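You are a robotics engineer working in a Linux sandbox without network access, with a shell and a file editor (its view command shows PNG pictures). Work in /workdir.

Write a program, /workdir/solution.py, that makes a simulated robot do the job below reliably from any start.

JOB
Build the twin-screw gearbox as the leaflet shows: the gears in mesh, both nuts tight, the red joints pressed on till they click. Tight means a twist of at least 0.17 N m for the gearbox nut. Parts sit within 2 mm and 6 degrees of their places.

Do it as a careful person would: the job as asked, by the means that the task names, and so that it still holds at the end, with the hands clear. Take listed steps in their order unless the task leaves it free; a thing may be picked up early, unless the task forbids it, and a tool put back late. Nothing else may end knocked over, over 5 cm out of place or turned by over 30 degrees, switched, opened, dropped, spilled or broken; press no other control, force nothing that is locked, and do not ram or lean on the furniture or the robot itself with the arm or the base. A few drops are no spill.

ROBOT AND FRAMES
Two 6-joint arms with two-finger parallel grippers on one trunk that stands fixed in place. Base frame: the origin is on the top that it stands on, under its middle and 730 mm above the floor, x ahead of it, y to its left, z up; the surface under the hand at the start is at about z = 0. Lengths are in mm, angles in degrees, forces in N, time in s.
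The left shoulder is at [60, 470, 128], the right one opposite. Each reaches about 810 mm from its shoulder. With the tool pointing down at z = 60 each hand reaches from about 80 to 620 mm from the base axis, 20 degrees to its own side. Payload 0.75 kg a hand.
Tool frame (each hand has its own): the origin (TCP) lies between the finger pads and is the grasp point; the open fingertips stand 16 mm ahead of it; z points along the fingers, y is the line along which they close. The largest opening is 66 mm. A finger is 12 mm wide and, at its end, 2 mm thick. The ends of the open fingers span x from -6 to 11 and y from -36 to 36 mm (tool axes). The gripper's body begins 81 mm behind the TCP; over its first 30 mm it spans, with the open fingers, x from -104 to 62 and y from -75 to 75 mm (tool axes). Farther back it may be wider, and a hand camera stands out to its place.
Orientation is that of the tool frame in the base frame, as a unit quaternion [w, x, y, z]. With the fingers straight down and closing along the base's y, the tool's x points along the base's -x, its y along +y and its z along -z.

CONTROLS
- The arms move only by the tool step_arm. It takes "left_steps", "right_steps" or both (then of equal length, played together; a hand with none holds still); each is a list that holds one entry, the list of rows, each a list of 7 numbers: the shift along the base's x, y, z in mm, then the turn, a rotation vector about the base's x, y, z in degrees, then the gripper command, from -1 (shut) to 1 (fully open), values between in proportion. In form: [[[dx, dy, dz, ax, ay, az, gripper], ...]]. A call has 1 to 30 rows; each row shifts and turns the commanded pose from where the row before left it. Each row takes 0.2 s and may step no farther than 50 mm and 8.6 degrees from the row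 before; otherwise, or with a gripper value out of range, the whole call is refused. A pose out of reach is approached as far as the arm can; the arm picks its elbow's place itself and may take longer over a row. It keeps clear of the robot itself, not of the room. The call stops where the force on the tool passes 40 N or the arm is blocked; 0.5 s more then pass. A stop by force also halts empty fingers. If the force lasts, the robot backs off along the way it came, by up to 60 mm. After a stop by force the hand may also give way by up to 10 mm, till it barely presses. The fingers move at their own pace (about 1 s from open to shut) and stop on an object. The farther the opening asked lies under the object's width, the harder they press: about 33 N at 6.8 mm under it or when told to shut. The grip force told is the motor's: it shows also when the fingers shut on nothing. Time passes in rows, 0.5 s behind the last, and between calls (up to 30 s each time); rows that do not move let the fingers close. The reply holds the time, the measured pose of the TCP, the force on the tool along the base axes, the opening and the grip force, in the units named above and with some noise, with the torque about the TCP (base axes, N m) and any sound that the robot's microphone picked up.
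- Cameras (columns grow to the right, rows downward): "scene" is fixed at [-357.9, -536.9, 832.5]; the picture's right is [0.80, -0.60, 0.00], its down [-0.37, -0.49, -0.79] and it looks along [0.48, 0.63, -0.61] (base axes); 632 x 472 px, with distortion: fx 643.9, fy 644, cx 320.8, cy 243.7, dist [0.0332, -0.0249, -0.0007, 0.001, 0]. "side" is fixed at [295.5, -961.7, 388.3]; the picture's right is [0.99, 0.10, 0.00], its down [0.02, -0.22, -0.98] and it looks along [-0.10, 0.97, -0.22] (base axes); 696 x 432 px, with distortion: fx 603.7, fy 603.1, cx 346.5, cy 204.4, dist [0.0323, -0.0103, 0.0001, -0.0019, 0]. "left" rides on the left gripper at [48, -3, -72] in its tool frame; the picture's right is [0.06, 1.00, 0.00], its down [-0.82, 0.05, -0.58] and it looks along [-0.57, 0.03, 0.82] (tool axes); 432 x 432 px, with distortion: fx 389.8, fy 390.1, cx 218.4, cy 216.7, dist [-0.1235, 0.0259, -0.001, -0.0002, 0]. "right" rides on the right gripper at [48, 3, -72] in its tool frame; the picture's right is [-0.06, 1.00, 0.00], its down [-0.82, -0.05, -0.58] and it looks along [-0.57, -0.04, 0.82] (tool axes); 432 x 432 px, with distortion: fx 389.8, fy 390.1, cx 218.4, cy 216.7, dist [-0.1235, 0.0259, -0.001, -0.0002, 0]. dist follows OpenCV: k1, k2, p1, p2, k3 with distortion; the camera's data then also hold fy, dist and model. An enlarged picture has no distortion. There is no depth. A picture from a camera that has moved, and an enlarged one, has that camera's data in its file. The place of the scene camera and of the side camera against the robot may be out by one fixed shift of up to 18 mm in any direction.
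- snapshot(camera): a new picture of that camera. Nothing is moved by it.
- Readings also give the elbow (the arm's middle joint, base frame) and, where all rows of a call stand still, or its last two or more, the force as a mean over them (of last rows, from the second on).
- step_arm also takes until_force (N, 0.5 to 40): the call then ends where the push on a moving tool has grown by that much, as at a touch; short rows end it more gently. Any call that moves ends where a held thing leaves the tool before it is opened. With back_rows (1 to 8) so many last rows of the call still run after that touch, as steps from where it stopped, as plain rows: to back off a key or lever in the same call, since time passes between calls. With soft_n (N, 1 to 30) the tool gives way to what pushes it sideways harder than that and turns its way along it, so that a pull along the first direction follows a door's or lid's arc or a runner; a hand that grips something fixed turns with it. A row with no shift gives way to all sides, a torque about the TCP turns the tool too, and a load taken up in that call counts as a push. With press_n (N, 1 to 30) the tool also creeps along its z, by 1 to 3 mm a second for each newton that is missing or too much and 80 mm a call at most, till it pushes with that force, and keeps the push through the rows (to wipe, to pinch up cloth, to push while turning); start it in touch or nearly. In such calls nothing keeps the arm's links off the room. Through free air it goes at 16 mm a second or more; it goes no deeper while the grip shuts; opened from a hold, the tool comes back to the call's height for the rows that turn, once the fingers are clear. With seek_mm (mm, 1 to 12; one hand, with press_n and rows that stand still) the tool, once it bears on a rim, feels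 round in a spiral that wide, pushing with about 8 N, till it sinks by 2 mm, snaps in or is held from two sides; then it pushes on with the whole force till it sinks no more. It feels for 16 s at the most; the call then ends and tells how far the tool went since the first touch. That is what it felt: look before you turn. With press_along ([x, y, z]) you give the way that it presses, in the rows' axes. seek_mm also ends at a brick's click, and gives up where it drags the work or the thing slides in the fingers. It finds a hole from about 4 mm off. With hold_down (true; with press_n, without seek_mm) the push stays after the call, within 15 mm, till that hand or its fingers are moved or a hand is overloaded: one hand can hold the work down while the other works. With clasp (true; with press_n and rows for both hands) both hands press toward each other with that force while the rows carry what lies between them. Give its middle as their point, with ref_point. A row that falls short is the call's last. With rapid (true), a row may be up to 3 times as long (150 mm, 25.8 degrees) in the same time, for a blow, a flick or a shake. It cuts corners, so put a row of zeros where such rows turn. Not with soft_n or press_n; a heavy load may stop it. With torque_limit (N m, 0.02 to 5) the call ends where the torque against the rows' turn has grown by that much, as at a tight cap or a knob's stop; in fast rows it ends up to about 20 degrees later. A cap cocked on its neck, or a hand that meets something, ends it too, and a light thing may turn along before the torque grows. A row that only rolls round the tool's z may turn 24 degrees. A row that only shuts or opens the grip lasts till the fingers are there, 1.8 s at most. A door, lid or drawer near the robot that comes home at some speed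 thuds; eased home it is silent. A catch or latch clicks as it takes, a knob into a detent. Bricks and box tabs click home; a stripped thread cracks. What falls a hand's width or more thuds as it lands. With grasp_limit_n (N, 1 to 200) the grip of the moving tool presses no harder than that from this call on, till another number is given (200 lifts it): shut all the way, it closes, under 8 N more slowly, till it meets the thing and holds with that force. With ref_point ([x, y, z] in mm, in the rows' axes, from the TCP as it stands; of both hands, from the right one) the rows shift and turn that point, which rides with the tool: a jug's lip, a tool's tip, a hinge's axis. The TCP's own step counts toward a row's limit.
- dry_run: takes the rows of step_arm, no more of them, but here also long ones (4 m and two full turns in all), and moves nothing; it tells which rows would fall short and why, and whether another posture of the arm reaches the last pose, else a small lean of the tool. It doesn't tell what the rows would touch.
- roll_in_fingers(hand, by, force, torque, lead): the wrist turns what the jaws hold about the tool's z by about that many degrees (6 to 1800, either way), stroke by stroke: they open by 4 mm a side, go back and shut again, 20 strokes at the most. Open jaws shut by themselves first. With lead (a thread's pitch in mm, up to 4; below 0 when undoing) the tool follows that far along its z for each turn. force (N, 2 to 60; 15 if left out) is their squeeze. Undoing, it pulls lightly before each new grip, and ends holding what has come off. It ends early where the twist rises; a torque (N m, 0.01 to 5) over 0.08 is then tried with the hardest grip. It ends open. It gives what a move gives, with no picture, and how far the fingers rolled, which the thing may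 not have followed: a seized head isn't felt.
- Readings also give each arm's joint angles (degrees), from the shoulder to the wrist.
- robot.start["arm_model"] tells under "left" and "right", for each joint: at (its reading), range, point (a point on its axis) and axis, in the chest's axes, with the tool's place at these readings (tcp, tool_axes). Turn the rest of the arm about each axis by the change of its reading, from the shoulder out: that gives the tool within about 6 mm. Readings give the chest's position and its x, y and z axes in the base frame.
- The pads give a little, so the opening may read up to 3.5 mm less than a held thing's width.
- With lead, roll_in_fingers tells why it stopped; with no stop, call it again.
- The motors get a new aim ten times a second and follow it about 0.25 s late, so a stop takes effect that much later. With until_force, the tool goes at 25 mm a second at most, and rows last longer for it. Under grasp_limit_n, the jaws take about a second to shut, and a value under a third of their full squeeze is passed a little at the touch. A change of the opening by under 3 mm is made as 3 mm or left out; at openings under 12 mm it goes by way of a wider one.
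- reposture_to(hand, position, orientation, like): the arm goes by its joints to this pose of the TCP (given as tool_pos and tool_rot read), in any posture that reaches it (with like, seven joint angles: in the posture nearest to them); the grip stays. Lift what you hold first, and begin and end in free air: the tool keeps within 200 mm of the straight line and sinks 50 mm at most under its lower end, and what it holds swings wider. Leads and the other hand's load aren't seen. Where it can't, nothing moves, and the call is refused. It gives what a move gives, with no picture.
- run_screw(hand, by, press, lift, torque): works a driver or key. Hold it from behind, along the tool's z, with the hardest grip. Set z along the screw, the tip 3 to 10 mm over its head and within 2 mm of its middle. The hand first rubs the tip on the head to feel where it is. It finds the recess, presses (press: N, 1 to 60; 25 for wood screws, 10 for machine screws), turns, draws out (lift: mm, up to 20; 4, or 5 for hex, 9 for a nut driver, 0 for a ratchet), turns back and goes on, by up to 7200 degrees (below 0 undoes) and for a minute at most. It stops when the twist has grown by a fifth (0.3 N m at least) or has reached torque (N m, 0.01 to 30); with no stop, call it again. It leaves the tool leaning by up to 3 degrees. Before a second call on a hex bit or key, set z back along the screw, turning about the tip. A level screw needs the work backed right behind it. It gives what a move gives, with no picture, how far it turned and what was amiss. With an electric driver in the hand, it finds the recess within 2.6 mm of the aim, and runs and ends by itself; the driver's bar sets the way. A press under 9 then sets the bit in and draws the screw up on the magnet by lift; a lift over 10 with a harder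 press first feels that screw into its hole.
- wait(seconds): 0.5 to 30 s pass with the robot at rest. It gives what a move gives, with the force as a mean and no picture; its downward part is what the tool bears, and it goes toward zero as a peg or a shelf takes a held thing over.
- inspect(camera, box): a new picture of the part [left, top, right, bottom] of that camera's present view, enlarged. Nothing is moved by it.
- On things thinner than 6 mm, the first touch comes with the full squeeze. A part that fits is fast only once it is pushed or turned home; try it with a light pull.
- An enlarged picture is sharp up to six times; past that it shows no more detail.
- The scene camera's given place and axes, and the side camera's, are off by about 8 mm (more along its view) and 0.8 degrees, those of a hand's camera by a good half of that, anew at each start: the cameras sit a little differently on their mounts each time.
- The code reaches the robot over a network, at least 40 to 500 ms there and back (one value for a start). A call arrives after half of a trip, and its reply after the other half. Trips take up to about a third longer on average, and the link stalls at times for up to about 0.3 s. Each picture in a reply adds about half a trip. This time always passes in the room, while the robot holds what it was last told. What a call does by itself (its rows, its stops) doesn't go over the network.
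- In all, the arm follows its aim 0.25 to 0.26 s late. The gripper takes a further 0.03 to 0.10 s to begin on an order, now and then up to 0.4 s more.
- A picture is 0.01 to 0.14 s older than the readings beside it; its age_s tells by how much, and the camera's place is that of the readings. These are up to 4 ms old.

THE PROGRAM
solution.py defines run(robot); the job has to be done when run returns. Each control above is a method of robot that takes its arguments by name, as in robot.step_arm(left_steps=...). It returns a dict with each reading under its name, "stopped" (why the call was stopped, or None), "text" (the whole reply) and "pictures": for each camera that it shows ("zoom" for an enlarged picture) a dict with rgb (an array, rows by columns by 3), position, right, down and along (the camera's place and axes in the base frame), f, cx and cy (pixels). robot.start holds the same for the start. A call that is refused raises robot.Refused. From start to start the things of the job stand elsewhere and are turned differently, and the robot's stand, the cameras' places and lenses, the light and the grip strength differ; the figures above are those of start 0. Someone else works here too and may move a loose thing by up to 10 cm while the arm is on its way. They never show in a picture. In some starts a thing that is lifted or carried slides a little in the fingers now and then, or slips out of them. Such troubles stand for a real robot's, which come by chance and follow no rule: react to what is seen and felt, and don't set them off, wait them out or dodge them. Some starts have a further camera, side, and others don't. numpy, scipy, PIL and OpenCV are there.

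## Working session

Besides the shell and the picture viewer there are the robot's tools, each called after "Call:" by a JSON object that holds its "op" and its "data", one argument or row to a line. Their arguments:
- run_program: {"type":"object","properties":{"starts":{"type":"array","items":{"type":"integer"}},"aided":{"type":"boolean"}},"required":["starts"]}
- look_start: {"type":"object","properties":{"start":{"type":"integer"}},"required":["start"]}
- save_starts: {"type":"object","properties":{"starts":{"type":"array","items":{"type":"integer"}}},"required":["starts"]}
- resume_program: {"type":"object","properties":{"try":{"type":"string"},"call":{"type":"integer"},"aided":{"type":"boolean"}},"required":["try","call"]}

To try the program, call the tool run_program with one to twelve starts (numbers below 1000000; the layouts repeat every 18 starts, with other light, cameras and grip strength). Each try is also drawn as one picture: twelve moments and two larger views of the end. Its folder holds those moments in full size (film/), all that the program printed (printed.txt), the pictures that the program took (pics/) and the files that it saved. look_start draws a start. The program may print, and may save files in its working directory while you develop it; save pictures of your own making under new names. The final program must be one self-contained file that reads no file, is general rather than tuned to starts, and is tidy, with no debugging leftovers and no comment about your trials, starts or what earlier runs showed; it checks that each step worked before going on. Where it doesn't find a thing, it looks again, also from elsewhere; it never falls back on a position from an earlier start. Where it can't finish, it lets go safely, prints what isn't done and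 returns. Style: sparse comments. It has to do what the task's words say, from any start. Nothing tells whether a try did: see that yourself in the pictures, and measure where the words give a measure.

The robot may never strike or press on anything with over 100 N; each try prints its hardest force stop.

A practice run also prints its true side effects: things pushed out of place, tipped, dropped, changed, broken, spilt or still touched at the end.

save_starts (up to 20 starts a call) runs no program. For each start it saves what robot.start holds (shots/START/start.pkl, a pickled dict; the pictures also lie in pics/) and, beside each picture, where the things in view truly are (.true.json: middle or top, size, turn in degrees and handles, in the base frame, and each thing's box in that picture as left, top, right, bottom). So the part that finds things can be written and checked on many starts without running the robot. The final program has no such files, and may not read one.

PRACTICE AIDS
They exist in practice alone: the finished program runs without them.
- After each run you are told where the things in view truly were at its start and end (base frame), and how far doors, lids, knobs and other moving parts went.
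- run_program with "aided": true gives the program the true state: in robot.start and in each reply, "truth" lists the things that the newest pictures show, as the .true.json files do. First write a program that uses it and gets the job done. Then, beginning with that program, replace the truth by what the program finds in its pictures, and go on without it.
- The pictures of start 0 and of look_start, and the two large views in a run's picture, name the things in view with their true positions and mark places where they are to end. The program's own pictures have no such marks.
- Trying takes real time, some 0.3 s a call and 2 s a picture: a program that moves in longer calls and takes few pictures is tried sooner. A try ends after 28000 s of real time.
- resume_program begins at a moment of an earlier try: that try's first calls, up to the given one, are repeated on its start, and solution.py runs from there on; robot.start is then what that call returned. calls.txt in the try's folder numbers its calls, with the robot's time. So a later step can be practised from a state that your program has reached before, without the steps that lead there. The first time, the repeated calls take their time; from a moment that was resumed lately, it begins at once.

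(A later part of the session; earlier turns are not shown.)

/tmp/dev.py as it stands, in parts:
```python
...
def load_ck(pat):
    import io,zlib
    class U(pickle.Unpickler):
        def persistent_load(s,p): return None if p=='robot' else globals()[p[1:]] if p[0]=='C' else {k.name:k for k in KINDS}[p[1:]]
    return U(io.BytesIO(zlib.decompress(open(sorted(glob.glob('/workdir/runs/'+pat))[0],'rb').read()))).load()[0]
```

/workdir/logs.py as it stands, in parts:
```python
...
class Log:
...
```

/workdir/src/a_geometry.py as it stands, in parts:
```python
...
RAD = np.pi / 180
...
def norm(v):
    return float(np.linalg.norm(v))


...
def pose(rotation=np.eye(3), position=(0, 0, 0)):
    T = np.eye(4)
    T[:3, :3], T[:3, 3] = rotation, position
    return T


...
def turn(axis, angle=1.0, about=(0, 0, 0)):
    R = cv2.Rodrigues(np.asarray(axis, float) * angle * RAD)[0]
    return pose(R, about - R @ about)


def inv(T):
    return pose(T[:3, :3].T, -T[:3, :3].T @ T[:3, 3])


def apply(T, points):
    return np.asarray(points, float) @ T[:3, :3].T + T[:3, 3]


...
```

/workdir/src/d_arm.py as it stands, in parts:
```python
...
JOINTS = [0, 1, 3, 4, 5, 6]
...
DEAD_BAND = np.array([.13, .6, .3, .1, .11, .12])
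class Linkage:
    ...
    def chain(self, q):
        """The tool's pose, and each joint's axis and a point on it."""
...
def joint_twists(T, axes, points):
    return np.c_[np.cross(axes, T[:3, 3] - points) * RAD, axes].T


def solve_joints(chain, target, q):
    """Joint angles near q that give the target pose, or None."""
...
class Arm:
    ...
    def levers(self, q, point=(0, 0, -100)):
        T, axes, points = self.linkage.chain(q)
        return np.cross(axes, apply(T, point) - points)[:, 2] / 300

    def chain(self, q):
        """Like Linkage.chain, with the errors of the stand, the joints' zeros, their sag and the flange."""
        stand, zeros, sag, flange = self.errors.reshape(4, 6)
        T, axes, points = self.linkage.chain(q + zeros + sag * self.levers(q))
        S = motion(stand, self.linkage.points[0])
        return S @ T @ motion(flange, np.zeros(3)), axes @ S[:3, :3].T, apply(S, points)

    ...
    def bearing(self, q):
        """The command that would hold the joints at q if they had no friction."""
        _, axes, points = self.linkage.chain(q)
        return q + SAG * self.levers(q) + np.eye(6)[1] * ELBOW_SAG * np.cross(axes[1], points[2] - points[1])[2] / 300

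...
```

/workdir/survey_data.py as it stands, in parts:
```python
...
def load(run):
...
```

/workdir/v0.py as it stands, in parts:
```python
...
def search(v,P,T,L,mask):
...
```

```bash
cd /workdir && python3 t_bias.py 025_start6 025_start14 025_start15 025_start17 025_start7 023_start5 023_start8 2>&1 | cut -c1-200; ls runs | head -70 | tr '\n' ' '
```

```text
 the held thing left t 025_start15 r 606 sag [ 1.3  4.3 10.6  1.4 -0.3 -0.1] off [-0.1  4.5  9.7 -0.3 -0.1 -0.1]
 the held thing left t 023_start8 l 262 sag [ 1.4 -1.4  7.1 -0.8 -0.9  0. ] off [ 1.5 -0.7  5.5 -0.8 -0.7 -0.1]
 the torque grew by th 025_start6 r 517 sag [ 0.9  1.6 13.8  1.5 -0.9 -0. ] off [ 0.9  1.  10.6 -1.1 -0.7  1.4]
 the torque grew by th 025_start14 l 585 sag [ 1.6 -1.8  9.3 -1.1 -0.9  0. ] off [ 1.2 -1.8  9.3 -1.   0.3  0.3]
 the torque grew by th 025_start14 r 389 sag [ 0.9  1.5 14.1  1.5 -0.9  0. ] off [ 0.7  1.9 14.   1.5 -0.8  1. ]
 the torque grew by th 025_start14 r 421 sag [ 1.   1.5 14.1  1.5 -0.9  0. ] off [ 1.   1.5  7.6  0.9 -0.4  0.5]
 the torque grew by th 025_start14 r 436 sag [ 1.   1.6 13.9  1.5 -0.9  0. ] off [ 1.2  2.2 11.8  1.3  0.2  0.5]
 the torque grew by th 025_start14 r 447 sag [ 1.   1.6 13.9  1.5 -0.9  0. ] off [ 0.2  1.1 13.  -0.8  0.6  1.2]
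 the torque grew by th 025_start15 l 537 sag [ 1.6 -1.8  9.2 -1.1 -0.9  0. ] off [ 1.5 -1.4  7.6 -0.8  0.3  0.5]
 the torque grew by th 025_start15 r 398 sag [ 1.   1.6 14.1  1.5 -0.9  0. ] off [ 1.4  1.4  9.3  1.2 -0.6  0.5]
 the torque grew by th 025_start15 r 414 sag [ 1.   1.6 13.9  1.5 -0.9  0. ] off [ 0.7  2.6 10.9  1.8 -0.3  0.8]
 the torque grew by th 025_start17 l 580 sag [ 1.5 -1.7  9.3 -1.  -0.9  0. ] off [ 0.8 -1.9  8.  -0.7 -1.1  0.7]
 the torque grew by th 025_start17 l 609 sag [ 1.5 -1.7  9.1 -1.  -0.9  0. ] off [ 1.8 -1.5  6.  -0.4 -1.1  0.5]
 the torque grew by th 025_start17 l 618 sag [ 1.5 -1.7  9.2 -1.  -0.9  0. ] off [ 1.7 -1.5  6.9 -0.2  0.   0.6]
 the torque grew by th 025_start17 r 420 sag [ 0.9  1.3 13.7  1.5 -0.9 -0. ] off [ 1.3  0.4 11.9  1.3 -0.4  0.4]
 the torque grew by th 025_start17 r 447 sag [ 0.9  1.4 13.6  1.5 -0.9 -0. ] off [ 0.5 -0.2 10.  -1.1  0.7 -0.2]
 the torque grew by th 025_start7 l 565 sag [ 1.6 -1.8  9.3 -1.1 -0.9 -0. ] off [ 1.1 -1.5  9.2  0.3  0.6  2. ]
 the torque grew by th 025_start7 r 439 sag [ 0.9  1.4 13.7  1.5 -0.9  0. ] off [ 0.9  0.9 11.4 -1.2 -0.   0.7]
 the torque grew by th 023_start5 l 624 sag [ 1.5 -1.8  9.1 -1.  -0.9  0. ] off [ 1.1 -1.9  7.8 -0.8 -0.8  1. ]
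 the torque grew by th 023_start5 l 650 sag [ 1.5 -1.8  9.1 -1.  -0.9  0. ] off [ 1.8 -2.4  8.8  0.2  0.4  0.6]
 the torque grew by th 023_start5 r 440 sag [ 0.9  1.5 13.8  1.5 -0.9 -0. ] off [ 0.2  1.6 14.2  1.7 -0.6  0.4]
 the torque grew by th 023_start5 r 471 sag [ 0.9  1.5 13.8  1.5 -0.9 -0. ] off [ 0.5  1.4 13.5 -0.8  0.5  1.3]
 the torque grew by th 023_start8 l 421 sag [ 0.8 -2.1 11.4 -1.4 -0.6  0. ] off [ 0.9 -2.7  9.6 -0.8 -1.2  0.5]
 the torque grew by th 023_start8 l 549 sag [ 1.5 -2.3  5.8 -0.9 -0.6  0. ] off [ 1.6 -2.2  3.9 -0.3 -0.6  0.7]
 the torque grew by th 023_start8 l 559 sag [ 1.5 -2.3  5.7 -0.9 -0.6  0. ] off [ 1.2 -2.3  5.  -0.8 -0.6  0.7]
 the torque grew by th 023_start8 l 599 sag [ 1.5 -2.3  5.8 -0.9 -0.6  0. ] off [ 1.7 -1.6  5.3 -0.5 -0.9  0.7]
 the torque grew by th 023_start8 l 610 sag [ 1.5 -2.3  5.7 -0.9 -0.6  0. ] off [ 1.6 -2.1  5.  -0.5 -0.7  0.7]
 the torque grew by th 023_start8 l 649 sag [ 1.5 -2.3  5.8 -0.9 -0.6  0. ] off [ 1.1 -1.6  4.1 -0.5 -0.3  0.9]
 the torque grew by th 023_start8 l 659 sag [ 1.5 -2.3  5.7 -0.9 -0.6  0. ] off [ 1.9 -2.8  4.9 -0.4 -0.8  0.9]
 the torque grew by th 023_start8 l 691 sag [ 1.5 -2.3  5.7 -0.9 -0.6  0. ] off [ 0.9 -2.1  5.4 -0.4  0.7  0.6]
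seek 025_start6 r 386 sag [ 0.9  1.5 14.2  1.5 -0.9 -0. ] off [ 0.4  3.  12.6  0.6 -0.   0.3]
seek 025_start14 r 286 sag [ 1.1  2.1 17.4  1.7 -0.9 -0. ] off [ 1.2  2.2 13.8  0.7 -0.9  0.2]
seek 025_start15 l 180 sag [ 1.5 -2.3 12.6 -1.4 -0.9  0. ] off [ 0.8 -1.6 10.1 -0.2  0.   0. ]
seek 025_start15 l 233 sag [ 1.2 -2.2 15.5 -1.6 -1.   0. ] off [ 1.  -2.5 12.8  1.1  0.6 -0.2]
seek 025_start15 l 564 sag [ 0.9 -1.5 14.  -1.5 -0.9  0. ] off [ 1.6 -1.1 14.4 -1.2 -0.1  0.1]
seek 025_start15 l 592 sag [ 1.4 -1.9 10.8 -1.2 -0.9  0. ] off [ 1.5 -1.   9.4  0.8 -0.3 -0.1]
seek 025_start17 l 98 sag [ 1.9 -2.4 10.9 -1.2 -1.   0. ] off [ 1.4 -2.6  8.4 -0.1  0.3 -0. ]
seek 025_start17 l 201 sag [ 1.5 -2.2 12.5 -1.3 -1.   0. ] off [ 1.7 -1.5 10.8  0.3 -0.2  0. ]
seek 025_start17 l 491 sag [ 1.3 -1.5  9.4 -1.1 -0.9  0. ] off [ 0.6 -1.7  6.6  0.6  1.1 -0. ]
seek 025_start17 l 647 sag [ 0.9 -1.4 13.8 -1.5 -1.  -0. ] off [ 0.7 -0.9 10.3  0.6  0.1 -0. ]
seek 025_start17 r 255 sag [ 1.5  2.3 13.6  1.4 -1.  -0. ] off [ 1.8  2.6 10.6  0.8 -1.  -0.1]
seek 025_start7 l 114 sag [ 1.9 -2.5 10.9 -1.2 -0.9 -0. ] off [ 2.4 -1.8  7.3 -0.2  0.2  0.1]
seek 023_start5 l 69 sag [ 1.5 -2.3 13.9 -1.5 -0.9  0. ] off [ 0.5 -2.   9.8 -0.7 -0.6  0.1]
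seek 023_start5 l 120 sag [ 0.9 -1.5 13.8 -1.5 -1.  -0. ] off [ 0.3 -1.4 10.8 -0.1  1.2  0.3]
seek 023_start5 l 182 sag [ 1.6 -2.4 12.2 -1.3 -0.9  0. ] off [ 1.1 -2.4 11.3  0.   0.2 -0. ]
seek 023_start5 l 768 sag [ 1.4 -1.7 12.4 -1.2 -1.   0.1] off [ 1.1 -0.6  9.4 -1.  -0.2 -0.6]
seek 023_start8 l 102 sag [ 1.6 -2.9  7.  -1.1 -0.6  0. ] off [ 1.1 -1.9  5.4  0.6 -0.5 -0.1]
seek 023_start8 l 476 sag [ 1.4 -2.2  5.8 -0.9 -0.6  0. ] off [ 0.6 -1.8  3.1  1.   0.4 -0.3]
seek 023_start8 l 788 sag [ 1.5 -2.   8.6 -1.  -0.7  0.1] off [ 1.4 -1.4  6.7 -0.5  0.3 -0.1]
002_start0 003_start0 004_start0 005_start0 006_start0 007_start0 007_start1 007_start7 007_start9 008_start0 008_start1 008_start16 008_start8 009_start1 009_start10 009_start12 009_start16 009_start6 010_start0 010_start10 010_start6 011_start0 011_start10 012_start0 013_start10 014_start0 015_start0 015_start1 015_start10 016_start0 017_start0 018_start0 018_start1 018_start10 019_start0 019_start1 019_start10 020_start0 020_start1 020_start10 021_start0 022_start0 022_start1 022_start10 022_start16 023_start1 023_start11 023_start12 023_start13 023_start2 023_start3 023_start4 023_start5 023_start6 023_start7 023_start8 023_start9 024_start2 025_start14 025_start15 025_start17 025_start6 025_start7 025_start9 
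```

```bash
cd /workdir && grep -l -E "dry_run|roll_in_fingers|reposture" *.py old/* old/*/* runs/*/calls.txt 2>/dev/null | head -20; grep -h -E "dry_run|roll_in_fingers|reposture" runs/*/calls.txt | cut -c1-250 | head -30
```

```text
exp4.py
runs/002_start0/calls.txt
runs/012_start0/calls.txt
runs/013_start10/calls.txt
runs/014_start0/calls.txt
runs/015_start0/calls.txt
11 9.8 s dry_run
51 109.3 s dry_run
60 101.9 s dry_run
62 108.8 s dry_run
1 0.3 s dry_run
2 0.6 s dry_run
3 1.0 s dry_run
4 1.3 s dry_run
5 1.8 s dry_run
6 2.2 s dry_run
7 2.6 s dry_run
8 3.0 s dry_run
9 3.4 s dry_run
10 3.8 s dry_run
11 4.2 s dry_run
12 4.6 s dry_run
13 5.1 s dry_run
14 5.6 s dry_run
15 6.1 s dry_run
16 6.5 s dry_run
17 6.9 s dry_run
18 7.3 s dry_run
19 7.6 s dry_run
20 8.1 s dry_run
21 8.6 s dry_run
22 8.9 s dry_run
23 9.3 s dry_run
24 9.7 s dry_run
25 10.1 s dry_run
26 10.5 s dry_run
```

```bash
cd /workdir && cat exp4.py | head -40; grep -i -h -A3 "dry" runs/002_start0/printed.txt | head -20; head -c 1200 runs/015_start0/printed.txt
```

```text
import re
def experiment(robot):
    rng=np.random.default_rng(1);out=[];a=Arm(robot,'left');T0=pose(DOWN[:3,:3],a.tool[:3,3]+(0,0,4));first=True
    while len(out)<260:
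        mast=len(out)%2;T=tool_turn(rng.uniform(0,360),rng.choice([0,0,0,15,-15,30,-30]));z=rng.choice([25,25,40,80,150,250]);
        if mast:
            c=np.array([-.3*(z+60)*(z>50),0,z]);d=apply(turn(Z,rng.uniform(-25,110)),X)
            p=[c+d*r for r in np.linspace(250,26,29)]
        else:
            c=np.array([60,470,z]);d=apply(turn(Z,rng.uniform(-130,20)),X);p=[c+d*r for r in np.linspace(260,64,29)]
        qs=[a.joints_for(shift(x)@T) for x in p]
        if qs[0] is None or abs(qs[0][5])>130 or qs[12] is None: continue
        rows=[[*difference(shift(p[0])@T,T0),1]]+[[*(y-x),0,0,0,1] for x,y in zip(p,p[1:])]
        r=robot.dry_run(left_steps=[np.array(rows).tolist()]);t=r['text']
        if first: print(r.keys());first=False
        out.append((mast,[shift(x)@T for x in p],qs,t))
    EXTRA['dry']=out
    for o in out[:6]: print(o[3][:300])
    r=robot.step_arm(left_steps=[[[0,0,0,0,0,0,1]]]);print(r.keys())
[50] bush [193.43 360.77   0.  ] [-0. -0.  1.] left direct True cost 9.7 0.83 lean -10.0 [ 32.   -13.03 148.13   3.65  58.    27.04]
[52]  pick 0.83 [-0.08  0.56 -0.12  0.09  0.14 -0.  ]
[54]  at [-0.26 -0.7  -0.66 -0.04  0.21  0.09]
[57]  hold [-0.98  0.17 -0.97 -0.24 -0.07  0.05] 15.7
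[57]  insert 10.29 [ 55.44  23.09  85.58   6.82  71.78 109.68]
[60]   hold [-0.09  0.    0.12  0.01  0.15  0.  ]
[60]   base 0.83 281 [0.43 0.91 0.1  0.21 0.08 0.02]
[62]   hold [-0.01 -0.02  0.05  0.06 -0.01  0.01]
[62]   base 0.88 86 [ 0.1   0.14 -0.16  0.   -0.01  0.02]
[63]   line [-0.5  -1.88  4.84 -0.17  0.37  0.09]
[64]   line [-0.59  1.07  1.11  0.35  0.11 -0.21]
[65]   line [-0.36  0.75  5.3   0.22 -0.03  0.3 ]
[66]   line [-0.74 -0.55  4.09 -0.36 -0.05 -0.26]
[67]   line [ 0.88  1.08  0.02  0.34 -0.27  0.08]
[68]   line [-0.75 -0.49  7.57  0.03  0.22 -0.09]
[69]   line [ 0.74 -0.71  3.78 -0.05 -0.12 -0.18]
[70]   line [-0.79  0.2   0.17 -0.1   0.25  0.14]
[71]   gate 7 [ 0.44 -0.14  4.01 -0.21 -0.23  0.16] [ 0.  -1.2  3. ]
[72]   seat [-0.29 -0.3   0.15 -0.11 -0.18  0.07] [ 1.4 -2.1  8.9] 15.7
[73]   hold [ 0.    0.01 -0.03 -0.03 -0.06 -0.01]
[73]   base 0.96 53 [-0.46  0.01  0.08  0.    0
```

```bash
cd /workdir && grep -n -i "dry" -A4 runs/002_start0/printed.txt | head; grep -n -i -h "row" runs/012_start0/printed.txt runs/013_start10/printed.txt runs/014_start0/printed.txt | head -8 | cut -c1-400; python3 - <<'E'
import pickle,glob
for r in ('015_start0','014_start0','013_start10','012_start0'):
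    try:
        d=pickle.load(open(f'runs/{r}/log.pkl','rb'))
    except Exception as e: print(r,e); continue
    if 'dry' in d:
        for o in d['dry'][:3]: print(r,o[3])
        break
E
grep -c roll_in runs/*/calls.txt | grep -v ':0'
```

```text
1:left hand would fall short: row 2 (row 2: the arm would meet the robot's body; short by 9.0 mm and 1.0 degrees; no clear posture reaches the last pose from here; it does with the tool turned by [-10.0, 11.0, 1.0] degrees about the base axes)
12:left hand out of reach, approached as far as the arm can: row 2 (row 2: the arm would meet the robot's body; short by 12.0 mm and 1.0 degrees)
1:every row is in reach
23:every row is in reach
1:dict_keys(['stopped', 'text', 'every row is in reach', 'pictures'])
2:every row is in reach
3:left hand would fall short: row 20, 21, 22, 23, 24, 25, 26, 27, 28, 29 (row 20: the arm would meet the robot's body; short by 4.0 mm and 0.0 degrees; no clear posture reaches the last pose from here)
4:left hand would fall short: row 20, 21, 22, 23, 24, 25, 26, 27, 28, 29 (row 20: the arm would meet the robot's body; short by 10.0 mm and 0.0 degrees; no clear posture reaches the last pose from here)
014_start0 every row is in reach
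014_start0 left hand would fall short: row 20, 21, 22, 23, 24, 25, 26, 27, 28, 29 (row 20: the arm would meet the robot's body; short by 4.0 mm and 0.0 degrees; no clear posture reaches the last pose from here)
014_start0 left hand would fall short: row 20, 21, 22, 23, 24, 25, 26, 27, 28, 29 (row 20: the arm would meet the robot's body; short by 10.0 mm and 0.0 degrees; no clear posture reaches the last pose from here)
runs/015_start0/calls.txt:7
```

```bash
cd /workdir && cat > t_aim.py <<'E'
from logs import *
from scipy.optimize import least_squares
import re
segs=[]
for run in sys.argv[1:]:
    L=Log(run);B=load_ck(run+'/ck_*')
    ev=[(m['call'],1,m) for m in L.moves]+[(c,0,(o,t)) for c,n,o,t in L.d['texts'] if 'press_n' in o or 'until_force' in o]
    ev.sort(key=lambda e:e[:2])
    for arm in B.arms:
        cur=None;reset='start'
        ch=lambda q:arm.linkage.chain(q)[0]
        def start(kind,q,c):
            global cur
            cur=dict(run=run,arm=arm,call=c,kind=kind,C0=ch(arm.bearing(q)),R=np.eye(3),p=np.zeros(3),obs=[]);segs.append(cur)
        for c,k,m in ev:
            if k==0:
                o,t=m
                if 'now the measured one' in t:
                    if '('+arm.name+' hand)' in t: reset='touch' if 'until_force' in o else 'seek'
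                else: cur=None
                continue
            if m['arm']!=arm.name: continue
            if reset: start(reset,m['q0'],c);reset=None
            if m['stopped']=='out of reach': cur=None;continue
            if m['stopped']: start(m['stopped'].split(':')[1][:22],m['q'],c);continue
            if cur is None: continue
            A,Bb=ch(m['c0']),ch(m['commands'][-1])
            cur['R']=Bb[:3,:3]@A[:3,:3].T@cur['R'];cur['p']=cur['p']+Bb[:3,3]-A[:3,3]
            if m['who'].startswith('follow') and len(cur['obs'])<60: cur['obs'].append((cur['R'],cur['p'],m['q'],m['bearing'],m['commands'][-1]))
for s in sorted(segs,key=lambda r:r['kind']):
    if len(s['obs'])<15: continue
    arm=s['arm'];lin=[]
    for R,p,q,b,cm in s['obs']:
        C=pose(R@s['C0'][:3,:3],s['C0'][:3,3]+p);c=solve_joints(arm.linkage.chain,C,q)
        if c is None: continue
        Ji=np.linalg.inv(joint_twists(*arm.linkage.chain(c)))
        M=np.c_[Ji[:,:3],Ji[:,3:]@C[:3,:3],-np.eye(6),-np.diag(arm.levers(q))]
        lin.append((M,c-b))
    sd=DEAD_BAND+.05;prior=np.r_[[5]*3,[2]*3,[.1]*6,[.15]*6]
    A=np.vstack([M/sd[:,None] for M,_ in lin]+[np.diag(1/prior)]);y=np.r_[np.concatenate([-r/sd for _,r in lin]),np.zeros(18)]
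    x=np.linalg.lstsq(A,y,rcond=None)[0];e=np.sqrt(np.diag(np.linalg.inv(A.T@A)))
    res=np.array([M@x+r for M,r in lin])
    print(s['kind'][:12],s['run'],arm.name[0],s['call'],len(lin),'dp',x[:3].round(1),'D',x[3:6].round(2),'+-',e[3:5].round(2),'sag',x[13:17].round(2),'rms',res.std(0).round(2))
E
python3 t_aim.py 025_start6 025_start14 025_start15 025_start17 025_start7 023_start5 023_start8 2>&1 | cut -c1-220
```

```text
 the held th 025_start15 r 606 17 dp [-1.3  0.4 -3.4] D [-0.   -0.45  0.3 ] +- [0.04 0.02] sag [-0.15  0.05 -0.07 -0.08] rms [0.15 0.7  0.58 0.19 0.26 0.27]
 the held th 023_start8 l 262 59 dp [-0.4  0.8 -2.1] D [0.02 0.08 0.09] +- [0.02 0.02] sag [-0.06 -0.14 -0.04  0.03] rms [0.14 0.64 0.56 0.17 0.43 0.23]
 the torque  025_start6 r 517 60 dp [-0.2 -0.5 -4.5] D [-0.24 -0.23 -1.39] +- [0.02 0.02] sag [ 0.01 -0.26  0.23  0.04] rms [0.18 0.69 0.58 0.17 0.28 0.23]
 the torque  025_start14 l 585 58 dp [-0.7  1.  -0.5] D [-0.23 -0.14 -0.4 ] +- [0.01 0.01] sag [-0.03 -0.13  0.3  -0.02] rms [0.18 0.72 0.46 0.2  0.33 0.28]
 the torque  025_start14 r 389 19 dp [-2.5  1.4 -2.6] D [-0.29 -0.18 -1.06] +- [0.05 0.03] sag [-0.12 -0.13 -0.    0.01] rms [0.51 1.05 0.67 0.25 0.4  0.24]
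 the torque  025_start17 r 447 41 dp [-0.3 -2.1 -2.9] D [-0.23 -0.18 -0.46] +- [0.02 0.02] sag [-0.   -0.19  0.19  0.26] rms [0.17 0.84 0.52 0.27 0.26 0.32]
 the torque  025_start7 l 565 60 dp [-0.6  1.2 -0.3] D [-0.32 -0.24 -1.85] +- [0.01 0.01] sag [ 0.01 -0.02  0.11 -0.07] rms [0.17 0.75 0.53 0.16 0.37 0.25]
 the torque  025_start7 r 439 23 dp [ 0.6 -0.9 -4.1] D [-0.18 -0.31 -0.72] +- [0.03 0.03] sag [-0.12 -0.04 -0.    0.  ] rms [0.1  0.73 0.49 0.14 0.27 0.2 ]
 the torque  023_start5 l 650 25 dp [ 0.6 -0.5 -3.3] D [-0.24 -0.2  -0.7 ] +- [0.02 0.03] sag [-0.21 -0.01 -0.01  0.  ] rms [0.17 0.7  0.5  0.19 0.3  0.28]
 the torque  023_start5 r 440 16 dp [-1.1  0.3 -0.1] D [-0.06  0.   -0.41] +- [0.17 0.3 ] sag [ 0.04  0.   -0.    0.  ] rms [0.11 0.55 0.32 0.19 0.22 0.12]
 the torque  023_start5 r 471 40 dp [ 0.5 -1.9 -4.7] D [-0.33 -0.5  -1.23] +- [0.02 0.02] sag [-0.1  -0.27  0.11  0.01] rms [0.12 0.79 0.53 0.16 0.38 0.31]
 the torque  023_start8 l 421 23 dp [-0.7  0.4 -1.8] D [-0.36 -0.07 -0.41] +- [0.03 0.03] sag [ 0.07 -0.11  0.   -0.  ] rms [0.15 0.67 0.32 0.17 0.22 0.23]
 the torque  023_start8 l 559 15 dp [-0.2  0.4 -0.9] D [-0.11 -0.13 -0.66] +- [0.16 0.29] sag [ 0.02  0.02 -0.   -0.  ] rms [0.16 0.47 0.32 0.16 0.13 0.22]
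 the torque  023_start8 l 691 30 dp [-0.9  0.8 -2.1] D [-0.09  0.04 -0.75] +- [0.02 0.02] sag [-0.07 -0.2   0.08  0.03] rms [0.12 0.81 0.42 0.2  0.21 0.26]
seek 025_start6 r 386 48 dp [-1.2 -0.1 -2.8] D [-0.12  0.35 -0.09] +- [0.02 0.02] sag [ 0.08 -0.33  0.01 -0.03] rms [0.13 0.75 0.66 0.17 0.49 0.2 ]
seek 025_start14 r 286 38 dp [ 0.9 -0.4 -4.2] D [-0.32  0.26  0.2 ] +- [0.02 0.02] sag [-0.12 -0.06  0.    0.01] rms [0.13 0.71 0.45 0.17 0.31 0.32]
seek 025_start15 l 180 21 dp [-1.   1.  -1.4] D [-0.26 -0.25 -0.04] +- [0.02 0.03] sag [ 0.08 -0.04  0.02 -0.07] rms [0.18 0.65 0.4  0.15 0.26 0.22]
seek 025_start15 l 233 60 dp [ 1.1  2.2 -2.4] D [-0.35 -0.47 -0.48] +- [0.01 0.02] sag [-0.    0.04  0.   -0.01] rms [0.16 0.72 0.46 0.17 0.37 0.26]
seek 025_start15 l 592 40 dp [-0.3  0.7 -2.8] D [0.15 0.44 0.14] +- [0.02 0.02] sag [-0.09 -0.12  0.15  0.06] rms [0.2  0.72 0.45 0.16 0.34 0.28]
seek 025_start17 l 98 45 dp [ 0.1 -0.2 -5. ] D [ 0.2   0.02 -0.06] +- [0.02 0.02] sag [-0.11 -0.12  0.09 -0.01] rms [0.2  0.66 0.49 0.15 0.3  0.26]
seek 025_start17 l 201 57 dp [-2.3  1.8 -2.7] D [-0.4  -0.14  0.07] +- [0.02 0.02] sag [-0.02 -0.13  0.19 -0.02] rms [0.16 0.7  0.5  0.2  0.29 0.25]
seek 025_start17 l 491 38 dp [-0.2 -0.5 -1.8] D [0.13 0.02 0.21] +- [0.04 0.04] sag [ 0.02 -0.01 -0.   -0.  ] rms [0.11 0.63 0.47 0.18 0.33 0.2 ]
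seek 025_start17 l 647 46 dp [ 0.6  1.1 -4.7] D [-0.44 -0.35 -0.09] +- [0.01 0.02] sag [-0.04 -0.07 -0.02 -0.08] rms [0.2  0.79 0.47 0.16 0.34 0.27]
seek 025_start17 r 255 44 dp [-0.7  1.3 -2.7] D [-0.37  0.22 -0.2 ] +- [0.02 0.02] sag [-0.11  0.07 -0.01  0.  ] rms [0.14 0.69 0.5  0.18 0.29 0.32]
seek 025_start7 l 114 60 dp [ 0.6  0.2 -1.9] D [0.08 0.36 0.03] +- [0.02 0.01] sag [ 0.02 -0.01 -0.01  0.01] rms [0.16 0.76 0.49 0.12 0.29 0.22]
seek 023_start5 l 69 21 dp [-1.2  0.5 -3.1] D [-0.34 -0.16 -0.07] +- [0.03 0.02] sag [ 0.1  -0.07  0.   -0.  ] rms [0.13 0.64 0.42 0.11 0.15 0.19]
seek 023_start5 l 120 20 dp [-0.3  1.2 -2.8] D [-0.38 -0.25 -0.07] +- [0.03 0.03] sag [ 0.12 -0.21  0.02  0.03] rms [0.22 0.56 0.49 0.14 0.24 0.3 ]
seek 023_start5 l 182 60 dp [-0.8  1.5 -1.4] D [-0.12 -0.42 -0.2 ] +- [0.01 0.01] sag [ 0.   -0.11  0.07  0.02] rms [0.16 0.75 0.53 0.16 0.27 0.2 ]
seek 023_start8 l 102 60 dp [-0.7  1.   0.3] D [ 0.08  0.22 -0.11] +- [0.02 0.01] sag [-0.01 -0.07  0.04  0.03] rms [0.17 0.55 0.42 0.16 0.26 0.29]
seek 023_start8 l 476 22 dp [-1.1  0.2 -0.6] D [-0.08  0.06  0.26] +- [0.04 0.05] sag [-0.02 -0.    0.   -0.  ] rms [0.14 0.46 0.55 0.14 0.37 0.33]
start 025_start6 l 2 60 dp [ 0.1 -0.2 -2. ] D [-0.2   0.21 -0.11] +- [0.02 0.02] sag [-0.05 -0.13  0.08  0.14] rms [0.17 0.75 0.59 0.15 0.33 0.24]
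start 025_start6 r 1 41 dp [-0.6 -0.7 -1.3] D [ 0.32  0.2  -0.16] +- [0.02 0.02] sag [-0.05 -0.15  0.12  0.04] rms [0.23 0.7  0.36 0.21 0.24 0.34]
start 025_start14 l 2 60 dp [-0.6 -0.7 -2. ] D [-0.09  0.08 -0.06] +- [0.01 0.02] sag [-0.06 -0.2   0.07  0.1 ] rms [0.16 0.69 0.39 0.16 0.25 0.21]
start 025_start14 r 1 22 dp [-1.1  0.4 -0.6] D [-0.05  0.18 -0.13] +- [0.03 0.02] sag [ 0.02 -0.1   0.11  0.06] rms [0.12 0.97 0.65 0.17 0.29 0.25]
start 025_start15 l 2 60 dp [-0.8  0.9 -1.3] D [ 0.    0.09 -0.05] +- [0.01 0.02] sag [-0.03 -0.26  0.1   0.04] rms [0.2  0.7  0.38 0.15 0.27 0.24]
start 025_start15 r 1 60 dp [-1.   0.2  0.5] D [-0.06 -0.03 -0.07] +- [0.02 0.01] sag [-0.06 -0.13  0.12 -0.  ] rms [0.14 0.71 0.68 0.15 0.51 0.21]
start 025_start17 l 2 34 dp [-0.3 -0.5 -1.6] D [-0.19  0.04  0.05] +- [0.02 0.02] sag [-0.09 -0.01  0.13  0.05] rms [0.16 0.62 0.44 0.19 0.29 0.23]
start 025_start17 r 1 24 dp [ 1.4  0.  -3.9] D [0.25 0.09 0.15] +- [0.03 0.03] sag [ 0.03 -0.15  0.12  0.11] rms [0.13 0.82 0.76 0.18 0.5  0.25]
start 025_start7 l 2 40 dp [ 0.5 -1.7 -3.2] D [-0.1   0.12  0.04] +- [0.02 0.02] sag [-0.19 -0.29  0.03  0.05] rms [0.16 0.74 0.52 0.13 0.3  0.22]
start 025_start7 r 1 56 dp [-1.7  0.2  0.2] D [-0.28 -0.01  0.11] +- [0.02 0.01] sag [-0.   -0.3   0.09 -0.01] rms [0.17 0.68 0.49 0.17 0.42 0.29]
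start 023_start5 l 2 21 dp [-0.9  0.2 -0.7] D [-0.05  0.18 -0.1 ] +- [0.02 0.03] sag [-0.08 -0.13  0.03 -0.01] rms [0.2  0.52 0.35 0.16 0.22 0.26]
start 023_start5 r 1 60 dp [-1.6 -0.7  0.6] D [0.1  0.07 0.11] +- [0.02 0.01] sag [-0.03 -0.05  0.16  0.07] rms [0.18 0.73 0.39 0.17 0.24 0.3 ]
start 023_start8 l 2 32 dp [-0.  -0.5 -0.2] D [-0.14  0.17 -0.07] +- [0.02 0.02] sag [-0.09  0.    0.06  0.02] rms [0.16 0.53 0.44 0.17 0.23 0.25]
start 023_start8 r 1 25 dp [-0.9  0.3 -0.2] D [-0.06  0.09  0.02] +- [0.03 0.03] sag [-0.01 -0.1   0.08  0.01] rms [0.19 0.78 0.31 0.14 0.23 0.19]
```

```bash
cd /workdir && cat > t_aim2.py <<'E'
from logs import *
import re
def joints(t,name):
    return np.array(eval(re.search(name+r'_joint angles: (\[.*?\])',t).group(1)))[JOINTS]
def pos(t,name):
    return np.array(eval(re.search(name+r'_tool_pos: (\[.*?\])',t).group(1)))
for run in sys.argv[1:]:
    L=Log(run);B=load_ck(run+'/ck_*');T={c:t for c,n,o,t in L.d['texts']}
    ev=[(m['call'],1,m) for m in L.moves]+[(c,0,(o,t)) for c,n,o,t in L.d['texts'] if 'press_n' in o or 'until_force' in o]
    ev.sort(key=lambda e:e[:2])
    for arm in B.arms:
        R=None;reset='start'
        ch=lambda q:arm.linkage.chain(q)[0]
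        for c,k,m in ev:
            if k==0:
                o,t=m
                if 'now the measured one' in t:
                    if '('+arm.name+' hand)' in t: reset='seek'
                continue
            if m['arm']!=arm.name: continue
            if reset: R=ch(arm.bearing(m['q0']))[:3,:3];reset=None
            A,Bb=ch(m['c0']),ch(m['commands'][-1])
            if m['who'].startswith('roll') and abs(m['q'][5]-m['q0'][5])>290:
                q=joints(T[c-1],arm.name);d=R[:,2]-A[:3,2]
                Ji=np.linalg.inv(joint_twists(*arm.linkage.chain(m['q0'])))
                th=(q[5]-m['q0'][5])*arm.sense
                ch_=apply(turn(A[:3,2],th),d)-d
                pred=Ji[:,3:]@np.cross(A[:3,2],ch_)/RAD
                print(run,arm.name[0],c,'D %.2f'%(norm(d)/RAD),'dq',(q-m['q0'])[:5].round(1),'pred',pred[:5].round(1),'dz %.1f'%(pos(T[c-1],arm.name)[2]-ch(m['q0'])[2,3]))
            if m['stopped']: R=ch(arm.bearing(m['q']))[:3,:3];continue
            R=Bb[:3,:3]@A[:3,:3].T@R
E
python3 t_aim2.py 025_start6 025_start14 025_start15 025_start17  2>&1 | cut -c1-220
```

```text
025_start6 r 330 D 0.54 dq [ 0.3  0.5 -2.   0.2  2.2] pred [-0.2  0.9 -1.5  0.5  1.6] dz 5.9
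025_start6 r 431 D 0.61 dq [ 0.1 -0.4  0.9  0.  -0.6] pred [ 0.3 -0.8  1.4 -0.8 -1.5] dz -0.5
025_start6 r 440 D 0.56 dq [-0.2  0.1 -0.1  0.2 -0.4] pred [ 0.3 -0.7  1.3 -0.7 -1.4] dz -0.9
025_start6 r 451 D 0.56 dq [ 0.   0.1 -0.1 -0.   0.1] pred [ 0.4 -0.5  0.9 -0.9 -1. ] dz -0.5
025_start6 r 461 D 0.49 dq [-0.  -0.   0.   0.   0.2] pred [ 0.3 -0.6  1.  -0.7 -1.1] dz -0.5
025_start6 r 470 D 0.52 dq [-0.   0.1 -0.1  0.  -0. ] pred [ 0.2 -0.8  1.4 -0.5 -1.5] dz -0.6
025_start6 r 480 D 0.42 dq [-0.1  0.1 -0.2 -0.  -0. ] pred [ 0.3  0.2 -0.4 -0.8  0.4] dz -0.4
025_start14 l 504 D 0.40 dq [ 0.1  0.   0.1 -0.3 -0.1] pred [-0.3  0.3 -0.5  0.6  0.6] dz -0.5
025_start14 l 513 D 0.65 dq [-0.4 -0.4  0.7  0.3 -0.3] pred [-0.5 -0.3  0.5  1.2 -0.7] dz -0.3
025_start14 l 522 D 0.24 dq [ 0.  -0.   0.1 -0.3  0. ] pred [-0.2  0.  -0.1  0.5  0.1] dz -0.4
025_start14 l 532 D 0.51 dq [-0.1 -0.1  0.2  0.1 -0.3] pred [-0.5 -0.1  0.2  1.  -0.2] dz -0.4
025_start14 l 541 D 0.36 dq [-0.1 -0.   0.2 -0.2  0.1] pred [-0.3 -0.1  0.2  0.7 -0.3] dz -0.4
025_start14 l 551 D 0.28 dq [ 0.1 -0.2  0.3 -0.5 -0.1] pred [-0.2 -0.3  0.4  0.4 -0.5] dz -0.6
025_start14 r 323 D 0.52 dq [-0.2 -1.   1.8  0.3 -1.9] pred [ 0.2 -0.8  1.5 -0.5 -1.5] dz -0.7
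025_start14 r 333 D 0.49 dq [-0.  -0.1  0.4 -0.  -0.5] pred [ 0.4  0.   0.  -1.  -0. ] dz -0.5
025_start14 r 341 D 0.50 dq [-0.1 -0.1  0.1 -0.2 -0.5] pred [ 0.4  0.1 -0.1 -1.   0.1] dz 0.2
025_start14 r 350 D 0.48 dq [-0.2 -0.4  0.8  0.3 -1.1] pred [ 0.2 -0.7  1.3 -0.6 -1.3] dz -1.0
025_start14 r 358 D 0.95 dq [ 0.3 -0.8  1.7 -0.6 -1.6] pred [ 0.6 -1.1  1.9 -1.5 -2. ] dz -0.6
025_start14 r 370 D 0.45 dq [ 0.  -0.3  0.4 -0.1 -0.5] pred [ 0.3  0.1 -0.1 -0.9  0.1] dz 0.5
025_start15 l 454 D 0.63 dq [-0.1 -0.1  0.2  0.3 -0.6] pred [ 0.1  0.8 -1.2 -0.2  1.6] dz -0.6
025_start15 l 464 D 0.76 dq [-0.  -0.1  0.2 -0.2 -0.1] pred [ 0.2  0.9 -1.4 -0.5  1.8] dz -0.5
025_start15 l 474 D 0.99 dq [-0.1  0.1 -0.3  0.   0.6] pred [ 0.1  1.3 -1.9 -0.2  2.5] dz -0.2
025_start15 l 484 D 0.54 dq [-0.1 -0.4  0.6  0.1 -0.9] pred [-0.1  0.6 -0.9  0.3  1.3] dz -0.4
025_start15 l 495 D 0.93 dq [-0.1  0.   0.1  0.   0. ] pred [ 0.2  1.1 -1.7 -0.5  2.3] dz -0.3
025_start15 l 505 D 0.50 dq [-0.1 -0.4  0.7  0.1 -1. ] pred [-0.1  0.6 -0.9  0.1  1.3] dz -0.4
025_start15 r 328 D 0.27 dq [-0.1 -0.4  0.9 -0.  -1.4] pred [ 0.1 -0.5  0.8 -0.2 -0.9] dz -0.7
025_start15 r 337 D 0.16 dq [-0.1  0.2 -0.3  0.1  0.2] pred [-0.   0.3 -0.5  0.   0.5] dz -0.6
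025_start15 r 347 D 0.27 dq [-0.1  0.   0.1 -0.2 -0.5] pred [ 0.1 -0.4  0.6 -0.4 -0.7] dz -0.6
025_start15 r 356 D 0.52 dq [ 0.1  0.7 -1.2 -0.1  1.4] pred [ 0.2  0.9 -1.5 -0.5  1.6] dz -0.2
025_start15 r 365 D 0.16 dq [-0.1  0.5 -0.8  0.2  0.5] pred [-0.1  0.1 -0.2  0.3  0.2] dz -0.5
025_start15 r 375 D 0.25 dq [-0.2  0.1 -0.2  0.3 -0.1] pred [-0.   0.4 -0.8  0.1  0.8] dz -0.8
025_start17 l 507 D 0.19 dq [-0.2 -0.2  0.3  0.4 -0.3] pred [-0.1  0.2 -0.3  0.1  0.5] dz -0.2
025_start17 l 517 D 0.06 dq [ 0.  -0.1  0.  -0.2  0. ] pred [ 0.   0.1 -0.1 -0.1  0.1] dz 0.4
025_start17 l 526 D 0.20 dq [ 0.1  0.1 -0.1 -0.5  0.6] pred [ 0.2 -0.1  0.1 -0.4 -0.2] dz -0.5
025_start17 l 538 D 0.25 dq [-0.1 -0.3  0.6  0.1 -0.7] pred [ 0.1 -0.3  0.4 -0.3 -0.5] dz -0.1
025_start17 l 547 D 0.32 dq [-0.2 -0.1  0.2 -0.2  0.3] pred [ 0.2 -0.3  0.4 -0.5 -0.5] dz -0.6
025_start17 l 557 D 0.33 dq [ 0.  -0.1  0.  -0.3  0.3] pred [ 0.3  0.  -0.  -0.6  0. ] dz 0.6
025_start17 r 350 D 0.73 dq [ 0.2 -0.1  0.2 -0.6 -0.2] pred [ 0.5  0.5 -0.9 -1.3  0.9] dz 0.2
025_start17 r 361 D 0.70 dq [ 0.  -0.6  1.  -0.1 -1.1] pred [ 0.5 -0.5  0.9 -1.2 -0.9] dz -0.7
025_start17 r 372 D 0.60 dq [ 0.  -0.   0.1 -0.1 -0.3] pred [ 0.4  0.4 -0.7 -1.1  0.7] dz -0.4
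025_start17 r 380 D 0.20 dq [ 0.  -0.   0.1  0.1  0.2] pred [ 0.1  0.3 -0.5 -0.3  0.4] dz -0.2
025_start17 r 391 D 0.61 dq [ 0.1 -0.5  1.1  0.  -0.7] pred [ 0.4 -0.4  0.7 -1.1 -0.7] dz -1.1
025_start17 r 400 D 0.51 dq [ 0.2  0.1 -0.3 -0.1  0.7] pred [ 0.4  0.2 -0.4 -0.9  0.4] dz 0.7
```

```bash
cd /workdir && sed -n 236,275p runs/025_start6/say.txt | cut -c1-200; python3 logs.py 025_start6 376 425 5 0.7
```

```text
[355]  put down at [210. -30.   0.] [0. 0. 1.] 1.56
[359]  down [ 0.41 -0.85 -0.07  0.1  -0.14  0.01] [ 0.1 -3.5  8.3]
[365] nut [211.09 -30.79   0.  ] [0. 0. 1.] right direct 1.01 0.0 lean 0.0 [71.69 26.73 88.26  2.21 61.04 27.35]
[368]  pick 0.7 [-0.39  0.26  0.5  -0.09  0.13 -0.06]
[370]  at [-0.47  0.16 -0.44 -0.02  0.27  0.03]
[373]  hold [-0.26 -0.02 -1.07  0.54  0.18  0.07] 23.5
[373]  insert 1.1 [ 58.02  34.05  53.7    3.08  88.11 -28.14]
[376]   hold [ 0.04 -0.   -0.02 -0.04  0.1  -0.05]
[376]   base 0.61 784 [-0.61  0.39  0.98 -0.36 -0.2  -0.05]
[378]   hold [-0.   -0.01  0.02  0.05 -0.01  0.08]
[378]   base 0.65 339 [ 0.51  0.17 -0.03 -0.15  0.22 -0.02]
[382]   line [ 0.63 -0.21  4.04  0.04 -0.03  0.23]
[383]   gate 12.2 [ 1.32 -0.34  9.77  0.28 -0.12 -0.19] [4.7 8.5 9.8]
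[384]    ! step_arm stopped in row 2 (right hand): it sank and bears again, or is held from two sides; the commanded pose is now the measured one {}
[384]   seek [ 8.02  2.51  4.46  2.2  -1.1  -0.73] [1.6 1.5 5. ]
[385]   hold [ -2.28   0.33  -5.45  -0.76 -20.55 -10.58]
[385]   base 0.2 263 [-0.26 -1.98 -0.49  0.03 -0.01  0.02]
[385]   seen [ 0.32  1.88  9.94 22.84 -2.81 10.  ]
[385] FAILED the right arm does not reach
[387]  put down at [210. -30.   0.] [0. 0. 1.] 1.7
[391]  down [-0.22 -0.23  2.38 -0.19 -0.27  0.16] [-1.   2.1 13.5]
[398] nut [212.16 -30.16   0.  ] [ 0. -0.  1.] right direct 1.59 0.0 lean 0.0 [ 71.57  27.13  87.55   2.38  61.76 109.63]
[401]  pick 0.7 [ 0.22  0.33  0.45  0.13  0.14 -0.12]
[403]  at [ 0.16  0.97  0.49  0.21 -0.18  0.48]
[406]  hold [-0.48  0.05 -0.37  0.35  0.13  0.1 ] 23.1
[406]  insert 1.65 [ 58.04  34.57  52.66   3.    89.   -88.15]
[410]   hold [ 0.06 -0.02  0.02 -0.02  0.17  0.04]
[410]   base 0.58 487 [-0.31  0.01  0.86 -0.25 -0.24 -0.04]
[412]   hold [ 0.05 -0.02 -0.06  0.09  0.08  0.04]
[412]   base 0.58 248 [-0.21 -0.07  0.24  0.03 -0.02 -0.07]
[417]   line [-0.01 -0.25  2.53 -0.29  0.11  0.05]
[418]   gate 12.2 [ 0.27 -0.2   5.84 -0.32  0.    0.01] [6.3 9.1 1.5]
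[419]   hold [-0.01 -0.04  0.14  0.29  0.11  0.12]
[419]   base 0.63 222 [-0.02 -0.01 -0.22  0.08  0.02  0.05]
[419]   seen [ 0.39 -0.12  5.95 -0.15 -0.12 -0.14]
[423]   base 0.6 265 [-0.35 -0.12 -0.05 -0.06  0.01 -0.01]
[423]   measured 6.1 0.84 [ 0.68 -0.36  5.79 -0.06  0.   -0.26]
[426]   base 0.62 468 [-0.62  0.11  1.12 -0.23 -0.22 -0.1 ]
[426]   measured 6.1 0.84 [ 0.63 -0.46  5.72 -0.05 -0.03 -0.19]
[429]   grip [ 1.04  0.21 -2.84  0.08  0.08 -0.04] 23.1 33.1
```

View /tmp/m.png

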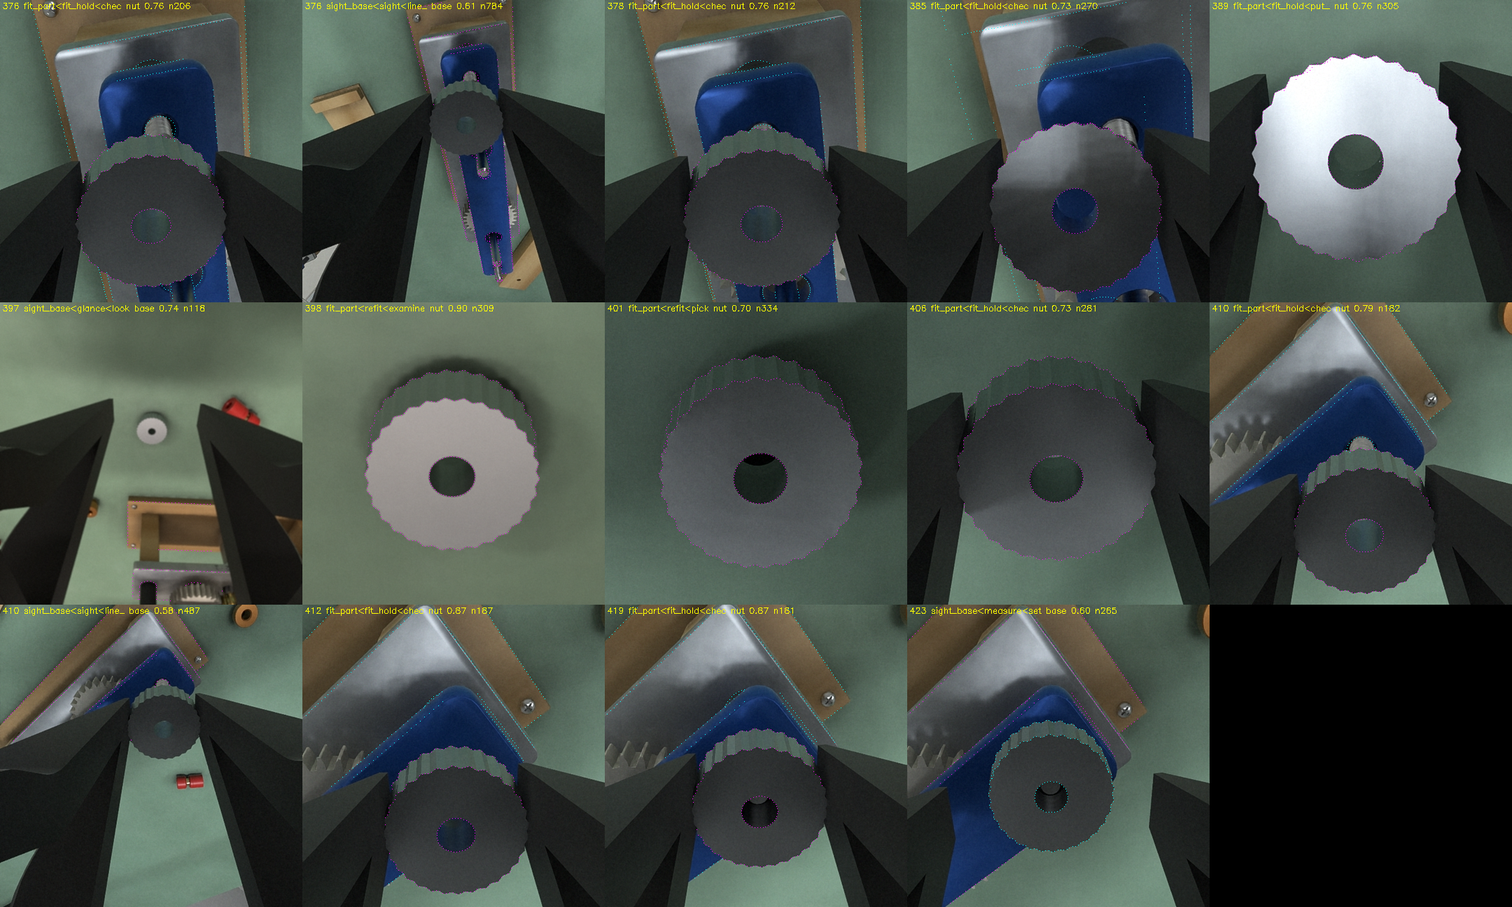

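```bash
cd /workdir && grep -n -E "FAILED|!|draw|bar |put down" runs/025_start9/say.txt | cut -c1-260; cat t_map.py; cat runs/025_start9/printed.txt | tail -20 | cut -c1-300
```

```text
13:[70]    ! step_arm stopped in row 2 (left hand): it sank and bears again, or is held from two sides; the commanded pose is now the measured one {}
31:[97]    ! step_arm stopped in row 2 (left hand): it sank and bears again, or is held from two sides; the commanded pose is now the measured one {}
77:[159]    ! step_arm stopped in row 11 (left hand): the arm was blocked (upper arm on something outside); the commanded pose is now the measured one {}
78:[160] FAILED the left arm was stopped: stopped in row 11 (left hand): the arm was blocked (upper arm on something outside); the commanded pose is now the measured one
149:[234]    ! step_arm stopped in row 3 (left hand): the force on the tool changed by as much as was asked; the commanded pose now lies on the row's line, as far along as the tool got {}
175:[266] bar [467.95  70.72   0.  ] [-0.03 -0.03  1.  ] left direct 2.93 1.93 lean 0.0 [ 44.56  50.46  43.7   -2.03  85.5  143.4 ]
180:[278]    ! step_arm stopped in row 5 (left hand): the held thing left the tool; the commanded pose is now the measured one {}
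181:[279] FAILED the left arm was stopped: stopped in row 5 (left hand): the held thing left the tool; the commanded pose is now the measured one
182:[293] FAILED the bar cannot be grasped
183:[299] FAILED the bar cannot be grasped
184:[304] FAILED the bar cannot be grasped
185:[309] FAILED the bar cannot be grasped
186:[313] FAILED the bar cannot be grasped
187:[318] FAILED the bar cannot be grasped
from dev import *
def draw_map(B,spare=None,s=3,out='/tmp/map.png',box=(-100,700,-350,700)):
    sc=B.scene;im=np.zeros((*GRID.shape[:2],3),np.uint8);im[sc.bare]=(60,120,60)
    g=sc.gap_maps(spare)
    im[(g[1]<0)]=(200,120,0);im[g[2]<0]=(200,0,200)
    im=cv2.resize(im,None,fx=s,fy=s,interpolation=cv2.INTER_NEAREST)
    P=lambda p:tuple(int(v) for v in ((np.array(p[:2])-GRID[0,0])/CELL*s+s/2)[::-1])
    for p in sc.parts:
        cv2.polylines(im,[cv2.convexHull(np.array([P(c) for c in apply(p.pose,p.kind.corners)]))],True,(255,255,255) if p.merit>.5 else (255,0,0))
        cv2.putText(im,p.kind.name[:2]+'%.1f'%p.merit,P(p.place+(0,10,0)),0,.35,(255,255,0))
    cv2.polylines(im,[cv2.convexHull(np.array([P(c) for c in apply(sc.base,box_corners((-40,-108,0),(40,108,0)))]))],True,(0,255,255))
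    a,b=P((box[0],box[2])),P((box[1],box[3]));im=im[a[1]:b[1],a[0]:b[0]]
    Image.fromarray(im).save(out);return im
if __name__=='__main__':
    ims=[draw_map(load_ck(a)) for a in sys.argv[1:]];Image.fromarray(np.hstack(ims)).save('/tmp/map.png')
Trying again: the left arm was stopped: stopped in row 11 (left hand): the arm was blocked (upper arm on something outside); the commanded pose is now the measured one.
Trying again: the left arm was stopped: stopped in row 5 (left hand): the held thing left the tool; the commanded pose is now the measured one.
Trying again: the bar cannot be grasped.
Trying again: the bar cannot be grasped.
Trying again: the bar cannot be grasped.
Trying again: the bar cannot be grasped.
Trying again: the bar cannot be grasped.
Trying again: the bar cannot be grasped.
Given up: the bar cannot be grasped. Not done: bar, nut, nut, bush, bush, joint, joint.
calls 324 clock 752.5 cpu 83
```

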